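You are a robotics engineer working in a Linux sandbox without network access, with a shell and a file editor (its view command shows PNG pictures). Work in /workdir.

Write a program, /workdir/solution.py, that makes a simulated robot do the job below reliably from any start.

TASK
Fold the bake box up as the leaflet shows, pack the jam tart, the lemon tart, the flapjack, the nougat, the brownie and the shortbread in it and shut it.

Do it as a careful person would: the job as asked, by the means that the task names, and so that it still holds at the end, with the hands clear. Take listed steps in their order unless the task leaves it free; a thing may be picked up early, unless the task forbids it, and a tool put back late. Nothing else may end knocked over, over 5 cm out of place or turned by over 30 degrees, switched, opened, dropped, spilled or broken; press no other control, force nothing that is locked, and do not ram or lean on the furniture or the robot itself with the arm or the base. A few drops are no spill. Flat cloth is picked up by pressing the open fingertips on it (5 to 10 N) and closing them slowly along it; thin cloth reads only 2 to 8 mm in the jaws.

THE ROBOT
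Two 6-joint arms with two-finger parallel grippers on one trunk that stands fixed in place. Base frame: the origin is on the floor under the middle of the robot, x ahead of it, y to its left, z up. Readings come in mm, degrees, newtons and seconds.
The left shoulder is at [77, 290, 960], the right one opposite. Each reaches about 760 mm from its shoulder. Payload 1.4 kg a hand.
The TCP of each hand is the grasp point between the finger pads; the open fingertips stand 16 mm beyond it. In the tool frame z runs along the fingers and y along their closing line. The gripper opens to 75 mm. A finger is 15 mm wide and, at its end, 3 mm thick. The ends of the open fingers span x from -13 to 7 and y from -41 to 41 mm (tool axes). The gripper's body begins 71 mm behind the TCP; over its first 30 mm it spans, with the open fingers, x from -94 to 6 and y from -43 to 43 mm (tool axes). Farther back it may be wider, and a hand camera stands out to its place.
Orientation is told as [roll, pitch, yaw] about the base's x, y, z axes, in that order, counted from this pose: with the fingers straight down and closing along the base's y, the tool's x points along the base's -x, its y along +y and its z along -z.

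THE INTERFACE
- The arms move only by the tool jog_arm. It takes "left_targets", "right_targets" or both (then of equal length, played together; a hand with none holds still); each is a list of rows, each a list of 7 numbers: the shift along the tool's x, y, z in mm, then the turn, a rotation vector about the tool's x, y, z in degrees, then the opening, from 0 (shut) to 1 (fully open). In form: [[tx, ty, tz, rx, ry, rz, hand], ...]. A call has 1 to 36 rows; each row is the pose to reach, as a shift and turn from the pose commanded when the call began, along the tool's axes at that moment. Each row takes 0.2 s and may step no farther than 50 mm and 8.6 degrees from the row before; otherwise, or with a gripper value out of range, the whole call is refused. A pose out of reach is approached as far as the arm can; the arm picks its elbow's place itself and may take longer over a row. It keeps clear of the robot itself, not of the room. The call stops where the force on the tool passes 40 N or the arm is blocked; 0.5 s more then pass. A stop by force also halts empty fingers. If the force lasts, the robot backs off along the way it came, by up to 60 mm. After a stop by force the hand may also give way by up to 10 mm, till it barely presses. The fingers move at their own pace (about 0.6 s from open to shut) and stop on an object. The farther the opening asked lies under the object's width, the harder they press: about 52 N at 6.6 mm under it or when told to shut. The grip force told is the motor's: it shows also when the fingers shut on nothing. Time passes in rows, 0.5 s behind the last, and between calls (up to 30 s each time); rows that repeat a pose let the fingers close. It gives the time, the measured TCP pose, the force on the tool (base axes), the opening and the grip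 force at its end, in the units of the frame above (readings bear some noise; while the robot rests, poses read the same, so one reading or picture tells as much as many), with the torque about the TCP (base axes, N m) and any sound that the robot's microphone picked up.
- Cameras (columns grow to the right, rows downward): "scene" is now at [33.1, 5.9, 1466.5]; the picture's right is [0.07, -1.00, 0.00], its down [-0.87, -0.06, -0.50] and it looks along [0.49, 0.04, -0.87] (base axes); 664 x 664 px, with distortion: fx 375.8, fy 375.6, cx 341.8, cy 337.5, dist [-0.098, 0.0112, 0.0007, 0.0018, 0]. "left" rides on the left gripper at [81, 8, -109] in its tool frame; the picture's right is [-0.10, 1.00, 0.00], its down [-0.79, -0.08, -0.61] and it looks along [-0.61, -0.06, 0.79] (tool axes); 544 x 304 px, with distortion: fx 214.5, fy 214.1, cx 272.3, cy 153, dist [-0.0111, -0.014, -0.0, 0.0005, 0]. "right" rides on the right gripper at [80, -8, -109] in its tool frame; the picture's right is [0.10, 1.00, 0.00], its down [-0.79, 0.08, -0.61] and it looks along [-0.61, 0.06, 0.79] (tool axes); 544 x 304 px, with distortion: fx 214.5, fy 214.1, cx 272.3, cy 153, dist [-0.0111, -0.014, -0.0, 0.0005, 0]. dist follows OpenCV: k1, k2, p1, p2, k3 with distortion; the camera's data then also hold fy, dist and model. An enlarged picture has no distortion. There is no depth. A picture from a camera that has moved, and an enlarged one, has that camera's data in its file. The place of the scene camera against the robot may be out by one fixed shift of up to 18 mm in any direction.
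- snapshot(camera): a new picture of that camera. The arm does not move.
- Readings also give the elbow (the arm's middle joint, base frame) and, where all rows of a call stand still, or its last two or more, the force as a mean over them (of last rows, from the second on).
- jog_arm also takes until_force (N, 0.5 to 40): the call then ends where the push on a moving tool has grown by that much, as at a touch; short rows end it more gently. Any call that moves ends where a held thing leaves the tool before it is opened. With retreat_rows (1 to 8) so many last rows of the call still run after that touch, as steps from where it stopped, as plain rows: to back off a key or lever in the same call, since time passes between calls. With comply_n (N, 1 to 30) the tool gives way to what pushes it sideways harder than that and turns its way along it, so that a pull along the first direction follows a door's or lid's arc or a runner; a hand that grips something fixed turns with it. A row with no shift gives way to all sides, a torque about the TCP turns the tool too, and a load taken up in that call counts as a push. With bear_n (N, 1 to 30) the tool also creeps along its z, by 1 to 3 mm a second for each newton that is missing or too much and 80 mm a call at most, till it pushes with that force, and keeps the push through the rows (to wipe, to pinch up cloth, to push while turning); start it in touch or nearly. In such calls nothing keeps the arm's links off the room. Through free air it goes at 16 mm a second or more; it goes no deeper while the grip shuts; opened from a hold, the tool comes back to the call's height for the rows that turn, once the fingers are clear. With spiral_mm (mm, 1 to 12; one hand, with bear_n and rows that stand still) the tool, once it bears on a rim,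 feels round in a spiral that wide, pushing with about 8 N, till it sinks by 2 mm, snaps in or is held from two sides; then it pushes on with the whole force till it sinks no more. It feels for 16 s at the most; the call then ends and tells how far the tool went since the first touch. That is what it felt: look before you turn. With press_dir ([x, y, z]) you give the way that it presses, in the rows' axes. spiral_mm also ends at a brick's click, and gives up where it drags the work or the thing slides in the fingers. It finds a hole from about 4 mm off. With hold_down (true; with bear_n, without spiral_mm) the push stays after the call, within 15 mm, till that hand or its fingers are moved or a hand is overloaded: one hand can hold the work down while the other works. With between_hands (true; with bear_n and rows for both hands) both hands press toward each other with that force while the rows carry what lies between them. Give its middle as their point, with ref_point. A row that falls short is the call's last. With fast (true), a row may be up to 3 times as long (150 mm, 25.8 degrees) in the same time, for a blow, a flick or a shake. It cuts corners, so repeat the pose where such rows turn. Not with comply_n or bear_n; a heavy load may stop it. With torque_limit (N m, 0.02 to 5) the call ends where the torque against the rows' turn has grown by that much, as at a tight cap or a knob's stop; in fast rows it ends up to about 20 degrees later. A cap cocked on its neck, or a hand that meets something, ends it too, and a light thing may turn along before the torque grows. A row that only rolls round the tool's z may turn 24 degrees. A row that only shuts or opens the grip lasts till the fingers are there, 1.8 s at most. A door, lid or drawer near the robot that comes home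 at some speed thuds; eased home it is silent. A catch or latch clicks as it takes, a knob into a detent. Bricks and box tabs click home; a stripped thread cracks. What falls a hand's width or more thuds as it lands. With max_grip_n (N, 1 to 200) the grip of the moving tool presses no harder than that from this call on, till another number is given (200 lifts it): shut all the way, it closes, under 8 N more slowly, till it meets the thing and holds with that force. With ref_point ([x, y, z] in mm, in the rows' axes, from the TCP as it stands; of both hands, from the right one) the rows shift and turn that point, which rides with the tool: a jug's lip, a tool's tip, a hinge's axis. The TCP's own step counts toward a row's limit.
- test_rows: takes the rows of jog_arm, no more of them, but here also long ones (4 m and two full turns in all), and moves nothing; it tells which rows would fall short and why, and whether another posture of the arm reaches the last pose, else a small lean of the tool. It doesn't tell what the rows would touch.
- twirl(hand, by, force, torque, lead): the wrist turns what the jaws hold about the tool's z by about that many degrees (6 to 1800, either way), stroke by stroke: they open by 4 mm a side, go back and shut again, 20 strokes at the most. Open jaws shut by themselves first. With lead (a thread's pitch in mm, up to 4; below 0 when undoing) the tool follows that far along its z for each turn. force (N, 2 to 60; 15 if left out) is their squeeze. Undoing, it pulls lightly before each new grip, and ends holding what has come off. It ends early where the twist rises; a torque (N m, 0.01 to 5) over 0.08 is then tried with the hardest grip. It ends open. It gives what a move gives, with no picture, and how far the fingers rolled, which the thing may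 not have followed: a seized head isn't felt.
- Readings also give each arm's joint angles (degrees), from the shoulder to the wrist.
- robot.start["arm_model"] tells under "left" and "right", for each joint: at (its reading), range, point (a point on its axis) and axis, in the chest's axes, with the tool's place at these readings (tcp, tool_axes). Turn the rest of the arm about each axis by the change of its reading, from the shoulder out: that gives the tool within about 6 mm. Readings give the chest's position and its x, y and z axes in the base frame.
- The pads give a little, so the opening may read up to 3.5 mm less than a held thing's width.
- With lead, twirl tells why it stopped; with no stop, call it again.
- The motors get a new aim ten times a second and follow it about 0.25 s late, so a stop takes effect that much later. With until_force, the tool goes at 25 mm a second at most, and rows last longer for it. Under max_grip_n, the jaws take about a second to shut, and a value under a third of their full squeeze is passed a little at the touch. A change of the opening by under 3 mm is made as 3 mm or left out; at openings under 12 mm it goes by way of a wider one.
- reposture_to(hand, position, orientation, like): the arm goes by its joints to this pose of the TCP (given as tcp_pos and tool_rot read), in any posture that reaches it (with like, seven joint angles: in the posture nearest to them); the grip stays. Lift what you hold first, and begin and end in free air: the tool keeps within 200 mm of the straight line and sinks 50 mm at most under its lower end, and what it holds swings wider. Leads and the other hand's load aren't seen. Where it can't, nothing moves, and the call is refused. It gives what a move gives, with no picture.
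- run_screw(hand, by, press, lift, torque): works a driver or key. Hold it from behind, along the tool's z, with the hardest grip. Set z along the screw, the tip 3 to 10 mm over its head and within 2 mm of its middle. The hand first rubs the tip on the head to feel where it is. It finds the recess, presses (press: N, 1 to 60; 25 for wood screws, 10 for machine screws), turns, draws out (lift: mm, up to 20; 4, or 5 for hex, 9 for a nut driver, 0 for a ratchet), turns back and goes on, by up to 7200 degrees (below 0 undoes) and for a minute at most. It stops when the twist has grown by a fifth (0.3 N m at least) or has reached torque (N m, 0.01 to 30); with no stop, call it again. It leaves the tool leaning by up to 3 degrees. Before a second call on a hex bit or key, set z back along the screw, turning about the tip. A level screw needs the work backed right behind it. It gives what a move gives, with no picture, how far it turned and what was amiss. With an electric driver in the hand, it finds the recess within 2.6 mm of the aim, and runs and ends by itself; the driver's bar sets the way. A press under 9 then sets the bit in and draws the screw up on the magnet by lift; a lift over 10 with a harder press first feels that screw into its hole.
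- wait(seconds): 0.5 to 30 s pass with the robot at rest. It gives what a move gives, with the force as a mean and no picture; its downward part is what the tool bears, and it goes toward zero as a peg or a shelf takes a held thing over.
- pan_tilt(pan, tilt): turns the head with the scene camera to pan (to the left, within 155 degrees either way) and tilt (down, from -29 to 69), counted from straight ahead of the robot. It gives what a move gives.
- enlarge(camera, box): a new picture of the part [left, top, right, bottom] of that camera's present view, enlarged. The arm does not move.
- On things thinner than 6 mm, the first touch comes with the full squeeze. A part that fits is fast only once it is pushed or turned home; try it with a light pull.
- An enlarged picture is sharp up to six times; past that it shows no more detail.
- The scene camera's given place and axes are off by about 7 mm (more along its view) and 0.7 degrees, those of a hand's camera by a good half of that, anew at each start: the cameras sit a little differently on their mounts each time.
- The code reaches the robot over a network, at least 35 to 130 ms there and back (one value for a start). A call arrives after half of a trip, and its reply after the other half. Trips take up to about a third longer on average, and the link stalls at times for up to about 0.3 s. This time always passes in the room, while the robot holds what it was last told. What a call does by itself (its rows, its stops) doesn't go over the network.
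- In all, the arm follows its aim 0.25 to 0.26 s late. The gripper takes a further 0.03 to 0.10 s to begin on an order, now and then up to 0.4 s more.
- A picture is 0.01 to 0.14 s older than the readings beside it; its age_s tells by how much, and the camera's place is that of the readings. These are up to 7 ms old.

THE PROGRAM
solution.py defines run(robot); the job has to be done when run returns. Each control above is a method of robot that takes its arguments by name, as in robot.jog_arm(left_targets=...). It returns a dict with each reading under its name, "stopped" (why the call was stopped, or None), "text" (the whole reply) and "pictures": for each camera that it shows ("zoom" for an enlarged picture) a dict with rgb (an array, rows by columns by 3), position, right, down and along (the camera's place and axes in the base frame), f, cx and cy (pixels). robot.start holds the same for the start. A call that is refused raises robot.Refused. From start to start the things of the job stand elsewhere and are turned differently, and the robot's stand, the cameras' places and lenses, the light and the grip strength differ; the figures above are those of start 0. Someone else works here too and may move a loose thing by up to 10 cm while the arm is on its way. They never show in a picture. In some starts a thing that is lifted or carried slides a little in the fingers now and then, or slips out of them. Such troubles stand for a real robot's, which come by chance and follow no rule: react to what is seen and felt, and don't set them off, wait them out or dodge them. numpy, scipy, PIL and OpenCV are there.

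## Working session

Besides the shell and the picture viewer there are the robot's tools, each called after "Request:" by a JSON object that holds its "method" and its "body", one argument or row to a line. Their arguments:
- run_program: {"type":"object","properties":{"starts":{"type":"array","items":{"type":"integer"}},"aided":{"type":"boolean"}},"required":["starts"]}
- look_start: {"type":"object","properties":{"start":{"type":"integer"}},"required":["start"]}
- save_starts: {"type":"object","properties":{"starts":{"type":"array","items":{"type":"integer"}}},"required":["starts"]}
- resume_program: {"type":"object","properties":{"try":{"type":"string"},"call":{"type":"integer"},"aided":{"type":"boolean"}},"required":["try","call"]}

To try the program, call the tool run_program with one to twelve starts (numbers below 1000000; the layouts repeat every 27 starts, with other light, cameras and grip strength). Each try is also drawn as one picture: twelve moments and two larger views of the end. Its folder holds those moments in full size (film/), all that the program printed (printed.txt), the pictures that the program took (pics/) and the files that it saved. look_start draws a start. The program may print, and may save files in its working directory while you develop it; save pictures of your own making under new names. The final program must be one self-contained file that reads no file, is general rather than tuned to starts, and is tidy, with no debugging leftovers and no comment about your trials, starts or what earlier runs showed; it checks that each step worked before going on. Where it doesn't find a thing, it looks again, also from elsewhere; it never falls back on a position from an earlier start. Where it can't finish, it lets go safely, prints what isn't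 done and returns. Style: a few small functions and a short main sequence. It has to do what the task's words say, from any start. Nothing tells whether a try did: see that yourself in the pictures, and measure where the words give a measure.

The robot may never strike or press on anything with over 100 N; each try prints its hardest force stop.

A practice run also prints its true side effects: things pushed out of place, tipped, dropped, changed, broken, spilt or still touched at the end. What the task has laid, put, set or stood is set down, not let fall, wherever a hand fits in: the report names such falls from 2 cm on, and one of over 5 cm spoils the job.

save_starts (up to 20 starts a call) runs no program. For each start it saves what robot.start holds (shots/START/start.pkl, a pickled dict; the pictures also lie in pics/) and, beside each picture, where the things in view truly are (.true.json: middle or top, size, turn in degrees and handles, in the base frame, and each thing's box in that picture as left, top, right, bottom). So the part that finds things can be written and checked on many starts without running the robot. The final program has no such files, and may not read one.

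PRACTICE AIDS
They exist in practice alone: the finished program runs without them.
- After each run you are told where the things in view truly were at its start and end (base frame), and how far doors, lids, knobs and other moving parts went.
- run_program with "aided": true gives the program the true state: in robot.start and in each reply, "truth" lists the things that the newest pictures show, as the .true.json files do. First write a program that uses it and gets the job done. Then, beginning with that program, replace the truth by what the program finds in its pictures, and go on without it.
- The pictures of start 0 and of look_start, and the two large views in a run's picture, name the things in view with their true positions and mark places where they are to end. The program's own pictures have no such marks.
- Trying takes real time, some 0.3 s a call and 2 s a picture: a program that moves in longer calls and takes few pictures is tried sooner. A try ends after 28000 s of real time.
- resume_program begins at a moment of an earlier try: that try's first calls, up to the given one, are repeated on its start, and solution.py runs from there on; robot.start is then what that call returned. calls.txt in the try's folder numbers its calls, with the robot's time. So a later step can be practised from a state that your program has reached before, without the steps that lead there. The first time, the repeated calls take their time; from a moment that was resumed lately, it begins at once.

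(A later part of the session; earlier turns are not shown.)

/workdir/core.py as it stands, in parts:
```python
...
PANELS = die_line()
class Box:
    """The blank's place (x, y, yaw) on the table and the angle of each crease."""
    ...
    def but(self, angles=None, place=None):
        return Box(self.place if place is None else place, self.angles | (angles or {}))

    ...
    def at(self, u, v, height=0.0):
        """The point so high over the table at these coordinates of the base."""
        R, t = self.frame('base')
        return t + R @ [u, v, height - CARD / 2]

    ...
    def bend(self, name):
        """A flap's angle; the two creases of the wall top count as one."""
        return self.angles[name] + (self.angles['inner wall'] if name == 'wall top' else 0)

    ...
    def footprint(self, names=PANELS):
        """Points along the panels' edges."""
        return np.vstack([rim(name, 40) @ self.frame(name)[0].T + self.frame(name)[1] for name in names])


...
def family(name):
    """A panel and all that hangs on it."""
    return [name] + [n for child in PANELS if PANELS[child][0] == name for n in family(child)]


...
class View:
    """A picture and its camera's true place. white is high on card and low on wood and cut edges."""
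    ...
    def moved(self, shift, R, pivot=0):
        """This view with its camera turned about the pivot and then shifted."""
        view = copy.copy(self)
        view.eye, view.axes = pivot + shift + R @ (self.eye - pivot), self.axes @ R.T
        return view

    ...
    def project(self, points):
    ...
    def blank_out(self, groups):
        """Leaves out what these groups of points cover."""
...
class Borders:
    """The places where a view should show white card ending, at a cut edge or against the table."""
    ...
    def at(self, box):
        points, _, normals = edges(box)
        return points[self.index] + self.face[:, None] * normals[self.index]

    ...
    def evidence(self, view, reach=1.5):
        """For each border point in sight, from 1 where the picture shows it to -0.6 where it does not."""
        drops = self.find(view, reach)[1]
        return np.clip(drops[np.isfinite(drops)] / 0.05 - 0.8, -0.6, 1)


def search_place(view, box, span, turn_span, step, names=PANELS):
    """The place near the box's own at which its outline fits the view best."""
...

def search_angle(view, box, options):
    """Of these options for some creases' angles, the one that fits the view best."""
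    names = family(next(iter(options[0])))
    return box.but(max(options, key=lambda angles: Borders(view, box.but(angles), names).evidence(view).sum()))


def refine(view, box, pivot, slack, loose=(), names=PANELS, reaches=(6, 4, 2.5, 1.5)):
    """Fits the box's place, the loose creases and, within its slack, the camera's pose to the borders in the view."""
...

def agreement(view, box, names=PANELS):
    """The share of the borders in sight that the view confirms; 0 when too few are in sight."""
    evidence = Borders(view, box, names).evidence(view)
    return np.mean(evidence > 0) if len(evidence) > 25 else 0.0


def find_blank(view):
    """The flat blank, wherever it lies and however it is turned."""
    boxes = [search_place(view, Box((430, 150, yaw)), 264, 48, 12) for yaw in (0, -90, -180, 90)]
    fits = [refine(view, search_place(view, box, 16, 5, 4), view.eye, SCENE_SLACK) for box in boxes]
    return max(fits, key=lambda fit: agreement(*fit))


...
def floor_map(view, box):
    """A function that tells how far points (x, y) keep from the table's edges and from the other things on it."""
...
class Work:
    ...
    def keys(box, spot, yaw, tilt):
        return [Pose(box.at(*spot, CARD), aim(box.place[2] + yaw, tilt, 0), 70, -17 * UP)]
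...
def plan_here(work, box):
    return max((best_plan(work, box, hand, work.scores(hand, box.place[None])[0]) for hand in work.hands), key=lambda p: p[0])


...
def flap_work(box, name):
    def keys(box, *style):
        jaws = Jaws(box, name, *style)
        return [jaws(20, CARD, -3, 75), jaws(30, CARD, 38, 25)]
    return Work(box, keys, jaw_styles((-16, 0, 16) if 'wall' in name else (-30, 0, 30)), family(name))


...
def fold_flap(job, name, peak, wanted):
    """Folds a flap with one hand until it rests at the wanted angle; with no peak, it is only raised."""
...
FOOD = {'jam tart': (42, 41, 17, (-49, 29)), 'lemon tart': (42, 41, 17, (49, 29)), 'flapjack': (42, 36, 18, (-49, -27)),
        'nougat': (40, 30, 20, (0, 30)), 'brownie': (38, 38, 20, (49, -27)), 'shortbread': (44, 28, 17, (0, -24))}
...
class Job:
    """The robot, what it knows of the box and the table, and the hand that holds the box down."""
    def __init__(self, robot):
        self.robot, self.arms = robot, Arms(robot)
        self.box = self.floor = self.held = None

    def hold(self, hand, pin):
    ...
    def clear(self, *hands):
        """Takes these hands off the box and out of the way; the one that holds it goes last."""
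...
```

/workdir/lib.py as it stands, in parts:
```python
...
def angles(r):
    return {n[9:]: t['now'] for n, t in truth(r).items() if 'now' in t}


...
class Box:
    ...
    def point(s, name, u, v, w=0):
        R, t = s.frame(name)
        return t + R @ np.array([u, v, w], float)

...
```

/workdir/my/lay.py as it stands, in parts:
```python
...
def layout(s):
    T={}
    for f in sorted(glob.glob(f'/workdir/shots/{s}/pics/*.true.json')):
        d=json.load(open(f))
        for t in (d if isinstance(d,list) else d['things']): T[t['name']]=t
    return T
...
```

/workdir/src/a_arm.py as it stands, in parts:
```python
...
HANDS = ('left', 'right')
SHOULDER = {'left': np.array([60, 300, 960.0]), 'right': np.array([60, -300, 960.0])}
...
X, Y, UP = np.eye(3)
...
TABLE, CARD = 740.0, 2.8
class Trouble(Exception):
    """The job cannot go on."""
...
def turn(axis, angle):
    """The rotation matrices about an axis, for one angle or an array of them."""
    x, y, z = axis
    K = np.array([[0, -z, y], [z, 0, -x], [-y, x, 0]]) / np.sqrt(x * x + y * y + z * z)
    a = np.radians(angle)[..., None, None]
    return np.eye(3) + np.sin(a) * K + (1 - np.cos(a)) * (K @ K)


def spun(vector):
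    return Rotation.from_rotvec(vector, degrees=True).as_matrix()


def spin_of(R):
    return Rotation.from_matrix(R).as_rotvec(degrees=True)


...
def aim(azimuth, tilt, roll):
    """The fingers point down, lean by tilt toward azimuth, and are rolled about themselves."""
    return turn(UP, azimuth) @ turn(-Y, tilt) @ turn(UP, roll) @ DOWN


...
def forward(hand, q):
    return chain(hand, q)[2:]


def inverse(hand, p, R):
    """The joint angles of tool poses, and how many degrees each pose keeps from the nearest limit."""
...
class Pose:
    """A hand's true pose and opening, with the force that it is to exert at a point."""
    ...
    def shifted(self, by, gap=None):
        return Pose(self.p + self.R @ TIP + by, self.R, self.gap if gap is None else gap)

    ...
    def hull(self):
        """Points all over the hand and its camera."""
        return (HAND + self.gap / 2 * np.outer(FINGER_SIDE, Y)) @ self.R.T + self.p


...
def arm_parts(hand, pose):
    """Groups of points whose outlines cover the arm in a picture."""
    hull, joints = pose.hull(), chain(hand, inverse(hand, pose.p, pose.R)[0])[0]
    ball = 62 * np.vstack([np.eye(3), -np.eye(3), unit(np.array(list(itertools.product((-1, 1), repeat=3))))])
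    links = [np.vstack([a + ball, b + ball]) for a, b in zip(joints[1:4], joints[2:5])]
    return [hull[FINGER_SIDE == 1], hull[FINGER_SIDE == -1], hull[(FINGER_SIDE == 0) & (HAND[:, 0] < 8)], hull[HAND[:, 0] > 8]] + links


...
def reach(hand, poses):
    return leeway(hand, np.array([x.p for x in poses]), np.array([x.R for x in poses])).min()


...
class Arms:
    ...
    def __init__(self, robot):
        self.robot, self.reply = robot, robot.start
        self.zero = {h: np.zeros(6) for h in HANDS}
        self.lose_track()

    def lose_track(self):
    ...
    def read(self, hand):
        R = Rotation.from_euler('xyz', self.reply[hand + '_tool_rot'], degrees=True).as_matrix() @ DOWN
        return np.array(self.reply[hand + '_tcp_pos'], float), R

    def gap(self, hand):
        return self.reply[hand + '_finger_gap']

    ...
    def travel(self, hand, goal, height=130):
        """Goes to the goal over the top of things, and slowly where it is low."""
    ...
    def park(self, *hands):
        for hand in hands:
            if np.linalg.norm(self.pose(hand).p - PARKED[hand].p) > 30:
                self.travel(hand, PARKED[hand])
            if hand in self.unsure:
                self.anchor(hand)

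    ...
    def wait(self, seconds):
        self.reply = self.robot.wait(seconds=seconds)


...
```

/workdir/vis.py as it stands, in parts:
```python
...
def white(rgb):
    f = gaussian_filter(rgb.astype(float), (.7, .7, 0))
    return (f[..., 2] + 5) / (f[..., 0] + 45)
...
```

View /workdir/my/v.jpg

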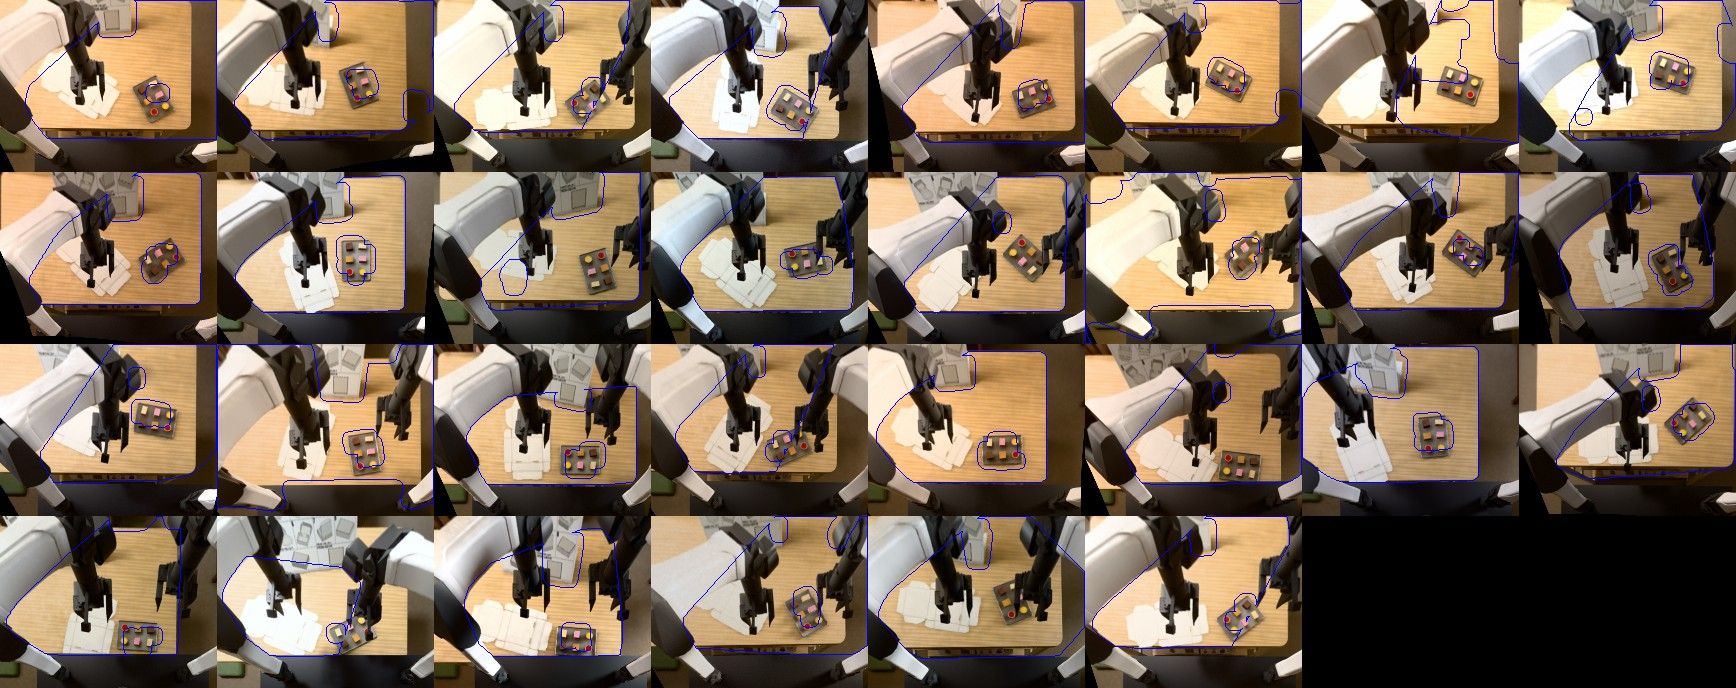

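```bash
cd /workdir; cat > src/c_view.py <<'EOF'


def mounted(view, mount):
    return view.moved(mount[:3], spun(mount[3:]), view.eye)


class Cameras:
    """Takes pictures, and knows how far each camera sits off its given place."""

    def __init__(self, arms):
        self.arms, self.robot = arms, arms.robot
        self.mounts = {camera: np.zeros(6) for camera in HANDS + ('scene',)}

    def without_arms(self, view, own=None):
        parts = {hand: arm_parts(hand, self.arms.pose(hand)) for hand in HANDS}
        view.blank_out([part for hand in HANDS for part in parts[hand][:3 if hand == own else None]])
        return view

    def hand(self, hand):
        self.arms.wait(0.5)
        (p, R), pose = self.arms.read(hand), self.arms.pose(hand)
        in_tool = View(self.robot.snapshot(camera=hand)['pictures'][hand]).moved(-p, R.T, p)
        view = mounted(in_tool, self.mounts[hand]).moved(pose.p, pose.R)
        view.in_tool = in_tool
        return self.without_arms(view, hand)

    def scene(self, points=None):
        """The whole view from the head, or an enlarged one of these points."""
        view = mounted(View(self.robot.snapshot(camera='scene')['pictures']['scene']), self.mounts['scene'])
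        if points is not None:
            pixels, size = view.project(points), np.array(view.white.shape[::-1])
            frame = np.clip([pixels.min(0) - 15, pixels.max(0) + 15], 0, size - 1).astype(int).ravel().tolist()
            view = mounted(View(self.robot.enlarge(camera='scene', box=frame)['pictures']['zoom']), self.mounts['scene'])
        return self.without_arms(view)


def lookouts(hand, box):
    """Varied poses from which a hand's camera has the whole blank in view."""
    for roll, lean, v in ((-75, 0, 100), (-20, 20, 20), (25, -10, 100), (80, 10, 20)):
        target, options = box.at(0, v), []
        azimuth = np.degrees(np.arctan2(*(target - SHOULDER[hand])[1::-1]))
        for tilt, far, share in itertools.product(range(-30, 41, 10), range(270, 520, 30), (1, 0.6)):
            pose = Pose(target, aim(azimuth, tilt, share * roll), 75, tool_point=[80 - 0.61 * far, 0, 0.79 * far - 109]).shifted(0 * UP)
            room = min(reach(hand, [pose]), pose.hull()[:, 2].min() - TABLE - 60, 600 - pose.hull()[:, 0].max(), 14)
            options.append((5 * room - far / 10 - 0.3 * abs(tilt - lean) + 20 * share, pose))
        yield max(options, key=lambda option: option[0])[1]


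APEXES = np.array([[-8, -39.2, 16], [-8, 39.2, 16]])


def fingertips(views):
    """Where the open fingers end in a hand's pictures: they alone are dark in all of them."""
    light = np.max([view.rgb[..., 0] for view in views], 0)
    tips = []
    for corner in views[0].in_tool.project(APEXES).astype(int) - 32:
        patch = cv2.resize(light[corner[1]:, corner[0]:][:64, :64], None, fx=4, fy=4)
        rows, columns = np.nonzero(patch < (np.percentile(patch, 2) + np.median(patch)) / 2)
        tips.append(corner + np.array([columns[rows < rows.min() + 6].mean(), rows.min() - 2]) / 4 - 0.375)
    return np.array(tips)


def sightings(cameras, hand, box):
    """For several poses of a hand: its joint angles, its view, and that view fitted to a blank at the origin."""
    for pose in lookouts(hand, box):
        cameras.arms.travel(hand, pose)
        view = cameras.hand(hand)
        seen, blank = refine(view, search_place(view, box, 72, 12, 6), box.at(0, 60), (30, 30, 6, 0, 0, 20, 4, 4, 0), reaches=(12, 9, 6, 4, 2.5, 1.5))
        keep('sight', view, box, seen, blank)
        if agreement(seen, blank) > 0.7:
            yield cameras.arms.joints(hand) - cameras.arms.zero[hand], view, seen.moved(-blank.at(0, 0), turn(UP, -blank.place[2]), blank.at(0, 0))
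    cameras.arms.park(hand)


def calibrate(cameras, box):
    """Finds the joints' zero errors, the hand cameras' mounts and the blank's true place from views of the blank."""
    sights = {hand: list(sightings(cameras, hand, box)) for hand in HANDS}
    if min(map(len, sights.values())) < 2:
        raise Trouble('a hand camera does not see the blank')
    tips = {hand: fingertips([view for _, view, _ in sights[hand]]) for hand in HANDS}
    spread = np.r_[15, 15, 1, np.tile([1.5, 1.5, 1.5, 2.5, 2.5, 2.5, 6, 6, 6, 0.4, 0.4, 0.4], 2)]

    def misfit(x):
        errors, blank = [x / spread], box.but(place=box.place + x[:3])
        for hand, (zero, mount) in zip(HANDS, x[3:].reshape(2, 2, 6)):
            for joints, view, seen in sights[hand]:
                told = mounted(view.in_tool, mount).moved(*forward(hand, joints + zero))
                true = seen.moved(blank.at(0, 0), turn(UP, blank.place[2]))
                errors += [(true.eye - told.eye + 100 * (true.axes[2] - told.axes[2])) / 2.5, spin_of(true.axes.T @ told.axes) / 0.6]
            errors.append((mounted(view.in_tool, mount).project(APEXES) - tips[hand]).ravel() / 0.7)
        return np.concatenate(errors)
    x = least_squares(misfit, np.zeros(27), x_scale=spread, loss='soft_l1', f_scale=2).x
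    note('cal %s rms %.2f' % ([len(s) for s in sights.values()], np.sqrt(np.mean(misfit(x)[27:] ** 2))))
    for hand, (zero, mount) in zip(HANDS, x[3:].reshape(2, 2, 6)):
        cameras.arms.zero[hand] = cameras.arms.usual_zero[hand] = zero
        cameras.mounts[hand] = mount
    return box.but(place=box.place + x[:3])
EOF
python3 - <<'EOF'
s=open('src/a_arm.py').read()
s=s.replace("""        self.zero = {h: np.zeros(6) for h in HANDS}
""","""        self.zero = {h: np.zeros(6) for h in HANDS}
        self.usual_zero = dict(self.zero)
""")
open('src/a_arm.py','w').write(s)
s=open('src/c_see.py').read()
s=s.replace('''def search_angle(view, box, options):
    """Of these options for some creases' angles, the one that fits the view best."""
    names = family(next(iter(options[0])))
    return box.but(max(options, key=lambda angles: Borders(view, box.but(angles), names).evidence(view).sum()))
''','''def search_angle(view, box, name):
    """The angle of a crease that fits the view best. Either of the wall top's two creases may take the bend."""
    options = [{name: angle} for angle in np.arange(0, 122, 2.0)]
    if name == 'wall top':
        options = [{name: share * angle, 'inner wall': (1 - share) * angle} for share in (0, 0.5, 1) for angle in np.arange(0, 182, 3.0)
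                   if angle < 110 or share == 0.5]
    return box.but(max(options, key=lambda angles: Borders(view, box.but(angles), family(name)).evidence(view).sum()))
''')
s=s.replace('''def agreement(''','''def match(view, box, pivot, slack, names, span=21):
    """Fits the box to the view: first the panels that cannot have turned, then the named creases."""
    steady = PANELS.keys() - {child for name in names for child in family(name)}
    view, box = refine(view, search_place(view, box, span, span / 4, 3 if span < 50 else 6, steady), pivot, slack, names=steady)
    for name in names:
        box = search_angle(view, box, name)
    return refine(view, box, pivot, np.array(slack) / 2, names, reaches=(2.5, 1.5)) if names else (view, box)


def agreement(''')
open('src/c_see.py','w').write(s)
s=open('src/h_job.py').read()
s=s.replace('''        self.box = self.floor = self.held = None
''','''        self.cameras = Cameras(self.arms)
        self.box = self.floor = self.held = None

    def get_ready(self):
        """Finds the blank, calibrates arms and cameras on it, and maps the free part of the table."""
        self.arms.park(*HANDS)
        for pan, tilt in ((6, 62), (22, 56), (-10, 66)):
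            self.robot.pan_tilt(pan=pan, tilt=tilt)
            seen, blank = find_blank(self.cameras.scene())
            keep('blank', seen, blank)
            if agreement(seen, blank) > 0.6:
                self.box, view = calibrate(self.cameras, blank), self.cameras.scene()
                seen.white = view.white
                if agreement(seen, blank) > 0.55:
                    R = turn(UP, self.box.place[2] - blank.place[2])
                    seen = seen.moved(self.box.at(0, 0) - blank.at(0, 0), R, blank.at(0, 0))
                    self.cameras.mounts['scene'] = np.r_[seen.eye - view.eye, spin_of(seen.axes.T @ view.axes)]
                    self.floor = floor_map(seen, self.box)
                    keep('floor', seen, self.box)
                    return
        raise Trouble('the blank is not to be seen')

    def look(self, hand, *names):
        """Measures the box and the named creases from a hand, and trims the hand's height and tilt for this posture."""
        self.arms.zero[hand] = self.arms.usual_zero[hand]
        view = self.cameras.hand(hand)
        pose = self.arms.pose(hand)
        seen, box = match(view, self.box, pose.point, (10, 10, 4, 0, 0, 3, 1.2, 1.2, 0), names)
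        keep('look', view, self.box, seen, box, pose, names)
        if agreement(seen, box) < 0.55:
            raise Trouble('the box is not where it was')
        R = seen.axes.T @ view.axes
        self.box = box
        self.arms.zero[hand] = self.arms.zero[hand] + inverse(hand, seen.eye + R @ (pose.p - view.eye), R @ pose.R)[0] - self.arms.joints(hand)

    def survey(self, *names):
        """Finds the box and the named creases again from the head."""
        self.clear(*HANDS)
        box, slack = self.box, (20, 20, 6, 0, 0, 2, 0.1, 0.1, 0)
        for span in (126, 12):
            view = self.cameras.scene(None if span > 50 else np.vstack([box.footprint(), Box(box.place).footprint()]))
            seen, box = match(view, box, view.eye, slack, names, span)
        keep('survey', view, self.box, seen, box, None, names)
        if agreement(seen, box) < 0.5:
            raise Trouble('the box is not to be seen')
        self.box = box
''')
open('src/h_job.py','w').write(s)
EOF
./mk.sh
cat > dev.py <<'EOF'
import os; os.environ['OMP_NUM_THREADS']=os.environ['OPENBLAS_NUM_THREADS']='1'
import core
from core import *
import pickle
cv2.setNumThreads(1)
np.set_printoptions(precision=1, suppress=True, linewidth=200)
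def truth(r): return {t['name']: t for t in r.get('truth', [])}
def tangles(r): return {n[9:]: t['now'] for n, t in truth(r).items() if 'now' in t}
SHORT={n:''.join(w[0] for w in n.split()).upper() for n in PANELS}; SHORT['lid']='LID'
class D: job=None; last={}; place=None; n=0; angles={}; true=None; food={}; log=None; calls=0
def out(*a): print(*a,file=D.log,flush=True)
def note(tag,h=None):
    A=D.job.arms; an=D.angles
    ch=' '.join('%s %.0f'%(SHORT[n],a) for n,a in an.items() if abs(a-D.last.get(n,0))>1.5)
    D.last.update({n:a for n,a in an.items() if abs(a-D.last.get(n,0))>1.5})
    pl=''
    if D.true is not None and (D.place is None or np.abs(D.true-D.place).max()>1.5): D.place=D.true; pl=str(D.true.round().astype(int))
    out('%3.0f #%d'%(A.reply['time_s'],D.calls),tag,'|',ch,pl,'' if h is None else 'g %.1f f %.0f'%(A.gap(h),A.reply[h+'_finger_force']))
def slim(x):
    if not isinstance(x,View): return x
    return dict(picture=dict(x.picture),eye=x.eye,axes=x.axes,mask=np.packbits(np.isnan(x.white)),tool=(x.in_tool.eye,x.in_tool.axes) if hasattr(x,'in_tool') else None)
def fat(x):
    if not (isinstance(x,dict) and 'picture' in x): return x
    v=View(x['picture']); v.eye,v.axes=x['eye'],x['axes']; v.white[np.unpackbits(x['mask'])[:v.white.size].reshape(v.white.shape)>0]=np.nan
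    if x['tool']: v.in_tool=copy.copy(v); v.in_tool.eye,v.in_tool.axes=x['tool']
    return v
def load(f):
    d=pickle.load(open(f,'rb')); d['args']=[fat(x) for x in d['args']]; return d
def keep(kind,*args):
    A=D.job.arms
    pickle.dump(dict(args=[slim(x) for x in args],true=D.true,angles=dict(D.angles),food=dict(D.food),zero=dict(A.zero),q={h:A.joints(h)-A.zero[h] for h in HANDS}),open('%03d_%s.pkl'%(D.n,kind),'wb'))
    if kind in('look','survey'):
        view,_,seen,box,pose,names=args
        note('  %s%d %.2f %s z%.1f t%.1f %s'%(kind,D.n,agreement(seen,box),(box.place-(0 if D.true is None else D.true[:3])).round().astype(int),0 if pose is None else (seen.eye+seen.axes.T@view.axes@(pose.point-view.eye)-pose.point)[2],np.linalg.norm(spin_of(seen.axes.T@view.axes)),' '.join('%s=%.0f'%(SHORT[n],box.bend(n)) for n in names)))
    D.n+=1
core.note=note; core.keep=keep
def hear(r):
    D.angles.update(tangles(r)); t=truth(r); b=t.get('bake box')
    if b: D.true=np.array([*b['centre'][:2],b['yaw'],b['tilt']])
    D.food.update({n:np.array([*x['centre'],x['yaw']]) for n,x in t.items() if n in FOOD})
    for l in r.get('text','').split('\n'):
        if any(w in l for w in ('sound','hear','click','thud')): out('   ',l[:150])
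    return r
def listen(robot):
    for name in ('jog_arm','snapshot','wait','enlarge','reposture_to','pan_tilt'):
        def wrapped(f=getattr(robot,name),**kw):
            D.calls+=1; return hear(f(**kw))
        setattr(robot,name,wrapped)
def begin(robot):
    D.log=open('log.txt','w'); listen(robot); hear(robot.start)
    if 'left_tcp_pos' not in robot.start: robot.start=robot.wait(seconds=.5)
    job=D.job=Job(robot); core.zoom=zoom
    return job
def zoom(job): job.cameras.scene(job.box.footprint())
EOF
cat > my/t11.py <<'EOF'
from draw import *
from lay import layout
for s in (6,16,21,22,24,4):
    T=layout(s)['bake box']; b=Box([*T['centre'][:2],T['yaw']])
    for h in HANDS: print(s,h[0],*['%s %.0f'%(p.point.astype(int),reach(h,[p])) for p in lookouts(h,b)])
EOF
cd my; python3 t11.py; cd ..; cat > solution.py <<'EOF'
import sys; sys.path.insert(0,'/workdir')
from dev import *
def run(robot):
    job=begin(robot); A=job.arms
    try:
        job.get_ready(); out(job.box.place-D.true[:3],A.zero,job.cameras.mounts)
        name=max(('left side','right side'),key=lambda n:plan_here(flap_work(job.box,n),job.box)[0])
        fold_flap(job,name,146,85)
        job.survey(name)
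    except Trouble as e: note(str(e))
EOF
```

```text
6 l [479 407 828] 28 [473 295 828] 26 [433 289 828] 33 [512 182 824] 33
6 r [297 294 854] 20 [376 144 862] 17 [435 116 828] 45 [520  73 832] 34
16 l [513 423 823] 38 [449 306 828] 30 [470 296 852] 22 [491 194 824] 33
16 r [322 316 869] 15 [357 152 862] 21 [479 137 828] 15 [504  85 832] 37
21 l [339 320 828] 35 [251 229 828] 23 [279 216 840] 32 [255 102 828] 23
21 r [206 225 857] 20 [245 112 828] 17 [330 121 834] 24 [364 103 824] 33
22 l [385 473 828] 37 [271 381 828] 45 [380 353 840] 23 [344 286 824] 29
22 r [221 273 857] 20 [224 210 862] 26 [386 182 828] 34 [429 207 847] 30
24 l [391 269 828] 36 [244 257 828] 23 [318 173 840] 27 [263 131 828] 24
24 r [269 188 836] 33 [225 115 834] 28 [359  72 834] 31 [366 139 824] 27
4 l [508 276 823] 38 [413 185 828] 32 [445 173 828] 28 [416  65 824] 32
4 r [377 201 842] 36 [371  72 834] 28 [460  48 831] 36 [508  20 839] 32
```

Request:
{"method": "run_program", "body": {
  "starts": [1,2,4,6,7,12,16,19,21,22,24,25],
  "aided": true
}}

```text
start 1: the program ran to its end; ended at 81 s after 33 calls; force stops 0; side effects: none; picture: runs/063_start1/film.png
truly, at the start (base frame, mm): bake box middle [486.0, 248.0, 741.0], turned -9.0 degrees; jam tart middle [431.0, -115.0, 752.0], turned -65.0 degrees; bake box inside top [486.0, 250.0, 743.0], turned -9.0 degrees; lemon tart middle [457.0, -186.0, 752.0], turned -77.0 degrees; flapjack middle [501.0, -89.0, 753.0], turned -66.0 degrees; nougat middle [528.0, -160.0, 754.0], turned -73.0 degrees; brownie middle [571.0, -63.0, 754.0], turned -62.0 degrees; shortbread middle [598.0, -134.0, 752.0], turned -75.0 degrees; bake box left front ear middle [356.0, 166.0, 741.0], turned to -0.0 degrees (shut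 90.0, open 0.0); bake box inner wall middle [461.0, 97.0, 741.0], turned to 0.0 degrees (shut 90.0, open 0.0); bake box left side middle [372.0, 267.0, 741.0], turned to 0.0 degrees (shut 90.0, open 0.0); bake box wall top middle [465.0, 123.0, 741.0], turned to -0.0 degrees (shut 90.0, open 0.0); bake box front wall middle [470.0, 149.0, 741.0], turned to -0.0 degrees (shut 90.0, open 0.0); bake box left back ear middle [388.0, 365.0, 741.0], turned to 0.0 degrees (shut 90.0, open 0.0); bake box right front ear middle [583.0, 129.0, 741.0], turned to -0.0 degrees (shut 90.0, open 0.0); bake box back wall middle [502.0, 347.0, 741.0], turned to -0.0 degrees (shut 90.0, open 0.0)
truly, at the end (base frame, mm): bake box middle [486.0, 248.0, 741.0], turned -9.0 degrees; jam tart middle [431.0, -115.0, 752.0], turned -65.0 degrees; bake box inside top [486.0, 250.0, 743.0], turned -9.0 degrees; lemon tart middle [457.0, -186.0, 752.0], turned -77.0 degrees; flapjack middle [501.0, -89.0, 753.0], turned -66.0 degrees; nougat middle [528.0, -160.0, 754.0], turned -73.0 degrees; brownie middle [571.0, -63.0, 754.0], turned -62.0 degrees; shortbread middle [598.0, -134.0, 752.0], turned -75.0 degrees; bake box left lid wing middle [413.0, 461.0, 741.0], turned to 0.0 degrees (shut 90.0, open 0.0); bake box left back ear middle [388.0, 365.0, 741.0], turned to 0.0 degrees (shut 90.0, open 0.0); bake box left side middle [372.0, 267.0, 741.0], turned to 0.0 degrees (shut 90.0, open 0.0); bake box lid middle [517.0, 441.0, 741.0], turned to 0.0 degrees (shut 90.0, open 0.0); bake box back wall middle [502.0, 347.0, 741.0], turned to -0.0 degrees (shut 90.0, open 0.0); bake box lid flap middle [531.0, 531.0, 741.0], turned to 0.0 degrees (shut 90.0, open 0.0); bake box left front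 ear middle [356.0, 166.0, 741.0], turned to -0.0 degrees (shut 90.0, open 0.0)
truly, parts that move: bake box left front ear turns from 90 (shut) to 0 (open) degrees: -0 at the start, -0 to -0 on the way, -0 at the end; bake box inner wall turns from 90 (shut) to 0 (open) degrees: 0 at the start, 0 to 0 on the way, 0 at the end; bake box left side turns from 90 (shut) to 0 (open) degrees: 0 at the start, 0 to 0 on the way, 0 at the end; bake box wall top turns from 90 (shut) to 0 (open) degrees: -0 at the start, -0 to -0 on the way, -0 at the end; bake box front wall turns from 90 (shut) to 0 (open) degrees: -0 at the start, -0 to -0 on the way, -0 at the end; bake box left back ear turns from 90 (shut) to 0 (open) degrees: 0 at the start, 0 to 0 on the way, 0 at the end; bake box right front ear turns from 90 (shut) to 0 (open) degrees: -0 at the start, -0 to -0 on the way, -0 at the end; bake box back wall turns from 90 (shut) to 0 (open) degrees: -0 at the start, -0 to -0 on the way, -0 at the end

start 2: the program ran to its end; ended at 49 s after 19 calls; force stops 0; side effects: none; picture: runs/063_start2/film.png
truly, at the start (base frame, mm): bake box middle [393.0, 192.0, 741.0], turned 7.0 degrees; jam tart middle [399.0, -97.0, 752.0], turned -138.0 degrees; bake box inside top [392.0, 194.0, 743.0], turned 7.0 degrees; lemon tart middle [339.0, -143.0, 752.0], turned -150.0 degrees; flapjack middle [444.0, -157.0, 753.0], turned -139.0 degrees; nougat middle [384.0, -203.0, 754.0], turned -146.0 degrees; brownie middle [489.0, -217.0, 754.0], turned -135.0 degrees; shortbread middle [429.0, -263.0, 752.0], turned -148.0 degrees; baking tray middle [414.0, -180.0, 744.0], turned -143.0 degrees; bake box left front ear middle [291.0, 77.0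, 741.0], turned to -0.0 degrees (shut 90.0, open 0.0); bake box left side middle [278.0, 178.0, 741.0], turned to 0.0 degrees (shut 90.0, open 0.0); bake box front wall middle [405.0, 92.0, 741.0], turned to -0.0 degrees (shut 90.0, open 0.0); bake box wall top middle [408.0, 66.0, 741.0], turned to -0.0 degrees (shut 90.0, open 0.0); bake box inner wall middle [411.0, 40.0, 741.0], turned to 0.0 degrees (shut 90.0, open 0.0); bake box left back ear middle [267.0, 277.0, 741.0], turned to 0.0 degrees (shut 90.0, open 0.0); bake box back wall middle [381.0, 292.0, 741.0], turned to -0.0 degrees (shut 90.0, open 0.0)
truly, at the end (base frame, mm): bake box middle [393.0, 192.0, 741.0], turned 7.0 degrees; jam tart middle [399.0, -97.0, 752.0], turned -138.0 degrees; bake box inside top [392.0, 194.0, 743.0], turned 7.0 degrees; lemon tart middle [339.0, -143.0, 752.0], turned -150.0 degrees; flapjack middle [444.0, -157.0, 753.0], turned -139.0 degrees; nougat middle [384.0, -203.0, 754.0], turned -146.0 degrees; brownie middle [489.0, -217.0, 754.0], turned -135.0 degrees; shortbread middle [429.0, -263.0, 752.0], turned -148.0 degrees; bake box left lid wing middle [265.0, 376.0, 741.0], turned to 0.0 degrees (shut 90.0, open 0.0); bake box lid flap middle [358.0, 476.0, 741.0], turned to 0.0 degrees (shut 90.0, open 0.0); bake box lid middle [369.0, 386.0, 741.0], turned to 0.0 degrees (shut 90.0, open 0.0); bake box left back ear middle [267.0, 277.0, 741.0], turned to 0.0 degrees (shut 90.0, open 0.0); bake box back wall middle [381.0, 292.0, 741.0], turned to -0.0 degrees (shut 90.0, open 0.0); bake box right lid wing middle [473.0, 401.0, 741.0], turned to 0.0 degrees (shut 90.0, open 0.0); bake box left side middle [278.0, 178.0, 741.0], turned to 0.0 degrees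 (shut 90.0, open 0.0); baking tray middle [414.0, -180.0, 744.0], turned -143.0 degrees
truly, parts that move: bake box left front ear turns from 90 (shut) to 0 (open) degrees: -0 at the start, -0 to -0 on the way, -0 at the end; bake box left side turns from 90 (shut) to 0 (open) degrees: 0 at the start, 0 to 0 on the way, 0 at the end; bake box front wall turns from 90 (shut) to 0 (open) degrees: -0 at the start, -0 to -0 on the way, -0 at the end; bake box wall top turns from 90 (shut) to 0 (open) degrees: -0 at the start, -0 to -0 on the way, -0 at the end; bake box inner wall turns from 90 (shut) to 0 (open) degrees: 0 at the start, 0 to 0 on the way, 0 at the end; bake box left back ear turns from 90 (shut) to 0 (open) degrees: 0 at the start, 0 to 0 on the way, 0 at the end; bake box back wall turns from 90 (shut) to 0 (open) degrees: -0 at the start, -0 to -0 on the way, -0 at the end; bake box left lid wing turns from 90 (shut) to 0 (open) degrees: 0 at the start, 0 to 0 on the way, 0 at the end

start 4: the program ran to its end; ended at 213 s after 79 calls; force stops 0; side effects: none; picture: runs/063_start4/film.png
truly, at the start (base frame, mm): bake box middle [462.0, 114.0, 741.0], turned -40.0 degrees; jam tart middle [435.0, -348.0, 752.0], turned 24.0 degrees; bake box inside top [463.0, 115.0, 743.0], turned -40.0 degrees; lemon tart middle [506.0, -323.0, 752.0], turned 12.0 degrees; flapjack middle [410.0, -277.0, 753.0], turned 23.0 degrees; nougat middle [482.0, -252.0, 754.0], turned 16.0 degrees; brownie middle [385.0, -206.0, 754.0], turned 27.0 degrees; shortbread middle [457.0, -181.0, 752.0], turned 14.0 degrees; bake box left front ear middle [308.0, 109.0, 741.0], turned to -0.0 degrees (shut 90.0, open 0.0); bake box inner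 wall middle [364.0, -4.0, 741.0], turned to 0.0 degrees (shut 90.0, open 0.0); bake box wall top middle [381.0, 16.0, 741.0], turned to -0.0 degrees (shut 90.0, open 0.0); bake box front wall middle [398.0, 37.0, 741.0], turned to -0.0 degrees (shut 90.0, open 0.0); bake box left side middle [373.0, 188.0, 741.0], turned to 0.0 degrees (shut 90.0, open 0.0); bake box right front ear middle [485.0, -38.0, 741.0], turned to -0.0 degrees (shut 90.0, open 0.0); bake box right side middle [550.0, 40.0, 741.0], turned to 0.0 degrees (shut 90.0, open 0.0); bake box left back ear middle [437.0, 264.0, 741.0], turned to 0.0 degrees (shut 90.0, open 0.0)
truly, at the end (base frame, mm): bake box middle [457.0, 103.0, 742.0], turned -38.0 degrees; jam tart middle [435.0, -348.0, 752.0], turned 24.0 degrees; bake box inside top [458.0, 105.0, 743.0], turned -38.0 degrees; lemon tart middle [506.0, -323.0, 752.0], turned 12.0 degrees; flapjack middle [410.0, -277.0, 753.0], turned 23.0 degrees; nougat middle [482.0, -252.0, 754.0], turned 16.0 degrees; bake box left side middle [386.0, 158.0, 765.0], turned to 93.5 degrees (shut 90.0, open 0.0); bake box left front ear middle [313.0, 94.0, 766.0], turned to -38.7 degrees (shut 90.0, open 0.0); bake box front wall middle [395.0, 24.0, 742.0], turned to 0.0 degrees (shut 90.0, open 0.0); bake box left back ear middle [430.0, 243.0, 766.0], turned to -38.7 degrees (shut 90.0, open 0.0); bake box wall top middle [379.0, 3.0, 742.0], turned to -0.0 degrees (shut 90.0, open 0.0); bake box back wall middle [518.0, 182.0, 741.0], turned to -0.0 degrees (shut 90.0, open 0.0); bake box inner wall middle [363.0, -18.0, 742.0], turned to -0.0 degrees (shut 90.0, open 0.0); bake box right side middle [548.0, 33.0, 742.0], turned to 0.0 degrees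 (shut 90.0, open 0.0); bake box right front ear middle [485.0, -48.0, 742.0], turned to 0.0 degrees (shut 90.0, open 0.0); bake box right back ear middle [609.0, 111.0, 742.0], turned to 0.0 degrees (shut 90.0, open 0.0)
truly, parts that move: bake box left front ear turns from 90 (shut) to 0 (open) degrees: -0 at the start, -76.7 to -0 on the way, -38.7 at the end; bake box inner wall turns from 90 (shut) to 0 (open) degrees: 0 at the start, 0 to 0 on the way, -0 at the end; bake box wall top turns from 90 (shut) to 0 (open) degrees: -0 at the start, -0 to -0 on the way, -0 at the end; bake box front wall turns from 90 (shut) to 0 (open) degrees: -0 at the start, -0 to 0.1 on the way, 0 at the end; bake box left side turns from 90 (shut) to 0 (open) degrees: 0 at the start, 0 to 160.4 on the way, 93.5 at the end; bake box right front ear turns from 90 (shut) to 0 (open) degrees: -0 at the start, -0 to -0 on the way, 0 at the end; bake box right side turns from 90 (shut) to 0 (open) degrees: 0 at the start, 0 to 0 on the way, 0 at the end; bake box left back ear turns from 90 (shut) to 0 (open) degrees: 0 at the start, -76.7 to 0 on the way, -38.7 at the end

start 6: the program ran to its end; ended at 79 s after 33 calls; force stops 0; side effects: none; picture: runs/063_start6/film.png
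truly, at the start (base frame, mm): bake box middle [559.0, 244.0, 741.0], turned 32.0 degrees; jam tart middle [459.0, -244.0, 752.0], turned -14.0 degrees; bake box inside top [558.0, 246.0, 743.0], turned 32.0 degrees; lemon tart middle [531.0, -269.0, 752.0], turned -26.0 degrees; flapjack middle [484.0, -174.0, 753.0], turned -15.0 degrees; nougat middle [555.0, -199.0, 754.0], turned -22.0 degrees; brownie middle [508.0, -103.0, 754.0], turned -11.0 degrees; shortbread middle [580.0, -128.0, 752.0], turned -24.0 degrees; bake box left side middle [462.0, 183.0, 741.0], turned to 0.0 degrees (shut 90.0, open 0.0); bake box left back ear middle [409.0, 267.0, 741.0], turned to 0.0 degrees (shut 90.0, open 0.0); bake box left front ear middle [517.0, 96.0, 741.0], turned to -0.0 degrees (shut 90.0, open 0.0); bake box left lid wing middle [364.0, 356.0, 741.0], turned to 0.0 degrees (shut 90.0, open 0.0); bake box back wall middle [505.0, 329.0, 741.0], turned to -0.0 degrees (shut 90.0, open 0.0); bake box front wall middle [613.0, 160.0, 741.0], turned to -0.0 degrees (shut 90.0, open 0.0)
truly, at the end (base frame, mm): bake box middle [559.0, 244.0, 741.0], turned 32.0 degrees; jam tart middle [459.0, -244.0, 752.0], turned -14.0 degrees; bake box inside top [558.0, 246.0, 743.0], turned 32.0 degrees; lemon tart middle [531.0, -269.0, 752.0], turned -26.0 degrees; flapjack middle [484.0, -174.0, 753.0], turned -15.0 degrees; nougat middle [555.0, -199.0, 754.0], turned -22.0 degrees; brownie middle [508.0, -103.0, 754.0], turned -11.0 degrees; shortbread middle [580.0, -128.0, 752.0], turned -24.0 degrees; bake box left lid wing middle [364.0, 356.0, 741.0], turned to 0.0 degrees (shut 90.0, open 0.0); bake box lid flap middle [406.0, 486.0, 741.0], turned to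 0.0 degrees (shut 90.0, open 0.0); bake box lid middle [455.0, 409.0, 741.0], turned to 0.0 degrees (shut 90.0, open 0.0); bake box left back ear middle [409.0, 267.0, 741.0], turned to 0.0 degrees (shut 90.0, open 0.0); bake box back wall middle [505.0, 329.0, 741.0], turned to -0.0 degrees (shut 90.0, open 0.0); bake box right lid wing middle [542.0, 468.0, 741.0], turned to 0.0 degrees (shut 90.0, open 0.0); baking tray middle [520.0, -186.0, 744.0], turned -19.0 degrees; bake box left side middle [462.0, 183.0, 741.0], turned to 0.0 degrees (shut 90.0, open 0.0)
truly, parts that move: bake box left side turns from 90 (shut) to 0 (open) degrees: 0 at the start, 0 to 0 on the way, 0 at the end; bake box left back ear turns from 90 (shut) to 0 (open) degrees: 0 at the start, 0 to 0 on the way, 0 at the end; bake box left front ear turns from 90 (shut) to 0 (open) degrees: -0 at the start, -0 to -0 on the way, -0 at the end; bake box left lid wing turns from 90 (shut) to 0 (open) degrees: 0 at the start, 0 to 0 on the way, 0 at the end; bake box back wall turns from 90 (shut) to 0 (open) degrees: -0 at the start, -0 to -0 on the way, -0 at the end; bake box front wall turns from 90 (shut) to 0 (open) degrees: -0 at the start, -0 to -0 on the way, -0 at the end; bake box lid flap turns from 90 (shut) to 0 (open) degrees: 0 at the start, 0 to 0 on the way, 0 at the end; bake box lid turns from 90 (shut) to 0 (open) degrees: 0 at the start, 0 to 0 on the way, 0 at the end

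start 7: the program ran to its end; ended at 49 s after 19 calls; force stops 0; side effects: none; picture: runs/063_start7/film.png
truly, at the start (base frame, mm): bake box middle [506.0, 220.0, 741.0], turned 11.0 degrees; jam tart middle [516.0, -231.0, 752.0], turned -14.0 degrees; bake box inside top [505.0, 221.0, 743.0], turned 11.0 degrees; lemon tart middle [588.0, -256.0, 752.0], turned -26.0 degrees; flapjack middle [541.0, -160.0, 753.0], turned -15.0 degrees; nougat middle [613.0, -186.0, 754.0], turned -22.0 degrees; brownie middle [566.0, -90.0, 754.0], turned -11.0 degrees; shortbread middle [638.0, -115.0, 752.0], turned -24.0 degrees; bake box left front ear middle [413.0, 97.0, 741.0], turned to -0.0 degrees (shut 90.0, open 0.0); bake box left side middle [393.0, 197.0, 741.0], turned to 0.0 degrees (shut 90.0, open 0.0); bake box left back ear middle [374.0, 295.0, 741.0], turned to 0.0 degrees (shut 90.0, open 0.0); bake box front wall middle [525.0, 121.0, 741.0], turned to -0.0 degrees (shut 90.0, open 0.0); bake box wall top middle [530.0, 95.0, 741.0], turned to -0.0 degrees (shut 90.0, open 0.0); bake box inner wall middle [535.0, 69.0, 741.0], turned to 0.0 degrees (shut 90.0, open 0.0); bake box back wall middle [486.0, 318.0, 741.0], turned to -0.0 degrees (shut 90.0, open 0.0); bake box left lid wing middle [365.0, 394.0, 741.0], turned to 0.0 degrees (shut 90.0, open 0.0)
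truly, at the end (base frame, mm): bake box middle [506.0, 220.0, 741.0], turned 11.0 degrees; jam tart middle [516.0, -231.0, 752.0], turned -14.0 degrees; bake box inside top [505.0, 221.0, 743.0], turned 11.0 degrees; lemon tart middle [588.0, -256.0, 752.0], turned -26.0 degrees; flapjack middle [541.0, -160.0, 753.0], turned -15.0 degrees; nougat middle [613.0, -186.0, 754.0], turned -22.0 degrees; brownie middle [566.0, -90.0, 754.0], turned -11.0 degrees; shortbread middle [638.0, -115.0, 752.0], turned -24.0 degrees; bake box left lid wing middle [365.0, 394.0, 741.0], turned to 0.0 degrees (shut 90.0, open 0.0); bake box lid flap middle [451.0, 500.0, 741.0], turned to 0.0 degrees (shut 90.0, open 0.0); bake box left back ear middle [374.0, 295.0, 741.0], turned to 0.0 degrees (shut 90.0, open 0.0); bake box lid middle [468.0, 411.0, 741.0], turned to 0.0 degrees (shut 90.0, open 0.0); bake box back wall middle [486.0, 318.0, 741.0], turned to -0.0 degrees (shut 90.0, open 0.0); bake box left side middle [393.0, 197.0, 741.0], turned to 0.0 degrees (shut 90.0, open 0.0); bake box right lid wing middle [570.0, 434.0, 741.0], turned to 0.0 degrees (shut 90.0, open 0.0)
truly, parts that move: bake box left front ear turns from 90 (shut) to 0 (open) degrees: -0 at the start, -0 to -0 on the way, -0 at the end; bake box left side turns from 90 (shut) to 0 (open) degrees: 0 at the start, 0 to 0 on the way, 0 at the end; bake box left back ear turns from 90 (shut) to 0 (open) degrees: 0 at the start, 0 to 0 on the way, 0 at the end; bake box front wall turns from 90 (shut) to 0 (open) degrees: -0 at the start, -0 to -0 on the way, -0 at the end; bake box wall top turns from 90 (shut) to 0 (open) degrees: -0 at the start, -0 to -0 on the way, -0 at the end; bake box inner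 wall turns from 90 (shut) to 0 (open) degrees: 0 at the start, 0 to 0 on the way, 0 at the end; bake box back wall turns from 90 (shut) to 0 (open) degrees: -0 at the start, -0 to -0 on the way, -0 at the end; bake box left lid wing turns from 90 (shut) to 0 (open) degrees: 0 at the start, 0 to 0 on the way, 0 at the end

start 12: the program ran to its end; ended at 50 s after 19 calls; force stops 0; side effects: none; picture: runs/063_start12/film.png
truly, at the start (base frame, mm): bake box middle [469.0, 206.0, 741.0], turned 51.0 degrees; jam tart middle [593.0, -159.0, 752.0], turned 143.0 degrees; bake box inside top [468.0, 207.0, 743.0], turned 51.0 degrees; lemon tart middle [537.0, -108.0, 752.0], turned 131.0 degrees; flapjack middle [542.0, -215.0, 753.0], turned 142.0 degrees; nougat middle [486.0, -163.0, 754.0], turned 135.0 degrees; brownie middle [491.0, -270.0, 754.0], turned 146.0 degrees; shortbread middle [435.0, -219.0, 752.0], turned 133.0 degrees; bake box left back ear middle [319.0, 179.0, 741.0], turned to 0.0 degrees (shut 90.0, open 0.0); bake box left side middle [397.0, 116.0, 741.0], turned to 0.0 degrees (shut 90.0, open 0.0); bake box left lid wing middle [249.0, 249.0, 741.0], turned to 0.0 degrees (shut 90.0, open 0.0); baking tray middle [514.0, -189.0, 744.0], turned 138.0 degrees; bake box left front ear middle [477.0, 52.0, 741.0], turned to -0.0 degrees (shut 90.0, open 0.0); bake box back wall middle [391.0, 269.0, 741.0], turned to -0.0 degrees (shut 90.0, open 0.0); bake box lid middle [317.0, 329.0, 741.0], turned to 0.0 degrees (shut 90.0, open 0.0); bake box front wall middle [547.0, 143.0, 741.0], turned to -0.0 degrees (shut 90.0, open 0.0)
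truly, at the end (base frame, mm): bake box middle [469.0, 206.0, 741.0], turned 51.0 degrees; jam tart middle [593.0, -159.0, 752.0], turned 143.0 degrees; bake box inside top [468.0, 207.0, 743.0], turned 51.0 degrees; lemon tart middle [537.0, -108.0, 752.0], turned 131.0 degrees; flapjack middle [542.0, -215.0, 753.0], turned 142.0 degrees; nougat middle [486.0, -163.0, 754.0], turned 135.0 degrees; brownie middle [491.0, -270.0, 754.0], turned 146.0 degrees; shortbread middle [435.0, -219.0, 752.0], turned 133.0 degrees; bake box lid flap middle [246.0, 385.0, 741.0], turned to 0.0 degrees (shut 90.0, open 0.0); bake box right lid wing middle [380.0, 412.0, 741.0], turned to 0.0 degrees (shut 90.0, open 0.0); bake box lid middle [317.0, 329.0, 741.0], turned to 0.0 degrees (shut 90.0, open 0.0); bake box left lid wing middle [249.0, 249.0, 741.0], turned to 0.0 degrees (shut 90.0, open 0.0); bake box back wall middle [391.0, 269.0, 741.0], turned to -0.0 degrees (shut 90.0, open 0.0); bake box right back ear middle [463.0, 358.0, 741.0], turned to 0.0 degrees (shut 90.0, open 0.0); bake box left back ear middle [319.0, 179.0, 741.0], turned to 0.0 degrees (shut 90.0, open 0.0); baking tray middle [514.0, -189.0, 744.0], turned 138.0 degrees
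truly, parts that move: bake box left back ear turns from 90 (shut) to 0 (open) degrees: 0 at the start, 0 to 0 on the way, 0 at the end; bake box left side turns from 90 (shut) to 0 (open) degrees: 0 at the start, 0 to 0 on the way, 0 at the end; bake box left lid wing turns from 90 (shut) to 0 (open) degrees: 0 at the start, 0 to 0 on the way, 0 at the end; bake box left front ear turns from 90 (shut) to 0 (open) degrees: -0 at the start, -0 to -0 on the way, -0 at the end; bake box back wall turns from 90 (shut) to 0 (open) degrees: -0 at the start, -0 to -0 on the way, -0 at the end; bake box lid turns from 90 (shut) to 0 (open) degrees: 0 at the start, 0 to 0 on the way, 0 at the end; bake box front wall turns from 90 (shut) to 0 (open) degrees: -0 at the start, -0 to -0 on the way, -0 at the end; bake box lid flap turns from 90 (shut) to 0 (open) degrees: 0 at the start, 0 to 0 on the way, 0 at the end

start 16: the program ran to its end; ended at 79 s after 33 calls; force stops 0; side effects: none; picture: runs/063_start16/film.png
truly, at the start (base frame, mm): bake box middle [517.0, 256.0, 741.0], turned -24.0 degrees; jam tart middle [507.0, -244.0, 752.0], turned -5.0 degrees; bake box inside top [518.0, 257.0, 743.0], turned -24.0 degrees; lemon tart middle [582.0, -257.0, 752.0], turned -17.0 degrees; flapjack middle [520.0, -170.0, 753.0], turned -6.0 degrees; nougat middle [595.0, -183.0, 754.0], turned -13.0 degrees; brownie middle [533.0, -96.0, 754.0], turned -2.0 degrees; shortbread middle [607.0, -109.0, 752.0], turned -15.0 degrees; bake box left front ear middle [370.0, 209.0, 741.0], turned to -0.0 degrees (shut 90.0, open 0.0); bake box inner wall middle [454.0, 115.0, 741.0], turned to 0.0 degrees (shut 90.0, open 0.0); bake box wall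 top middle [465.0, 140.0, 741.0], turned to -0.0 degrees (shut 90.0, open 0.0); bake box front wall middle [476.0, 164.0, 741.0], turned to -0.0 degrees (shut 90.0, open 0.0); bake box left side middle [412.0, 303.0, 741.0], turned to 0.0 degrees (shut 90.0, open 0.0); bake box right front ear middle [580.0, 115.0, 741.0], turned to -0.0 degrees (shut 90.0, open 0.0); baking tray middle [557.0, -176.0, 744.0], turned -10.0 degrees; bake box left back ear middle [453.0, 394.0, 741.0], turned to 0.0 degrees (shut 90.0, open 0.0)
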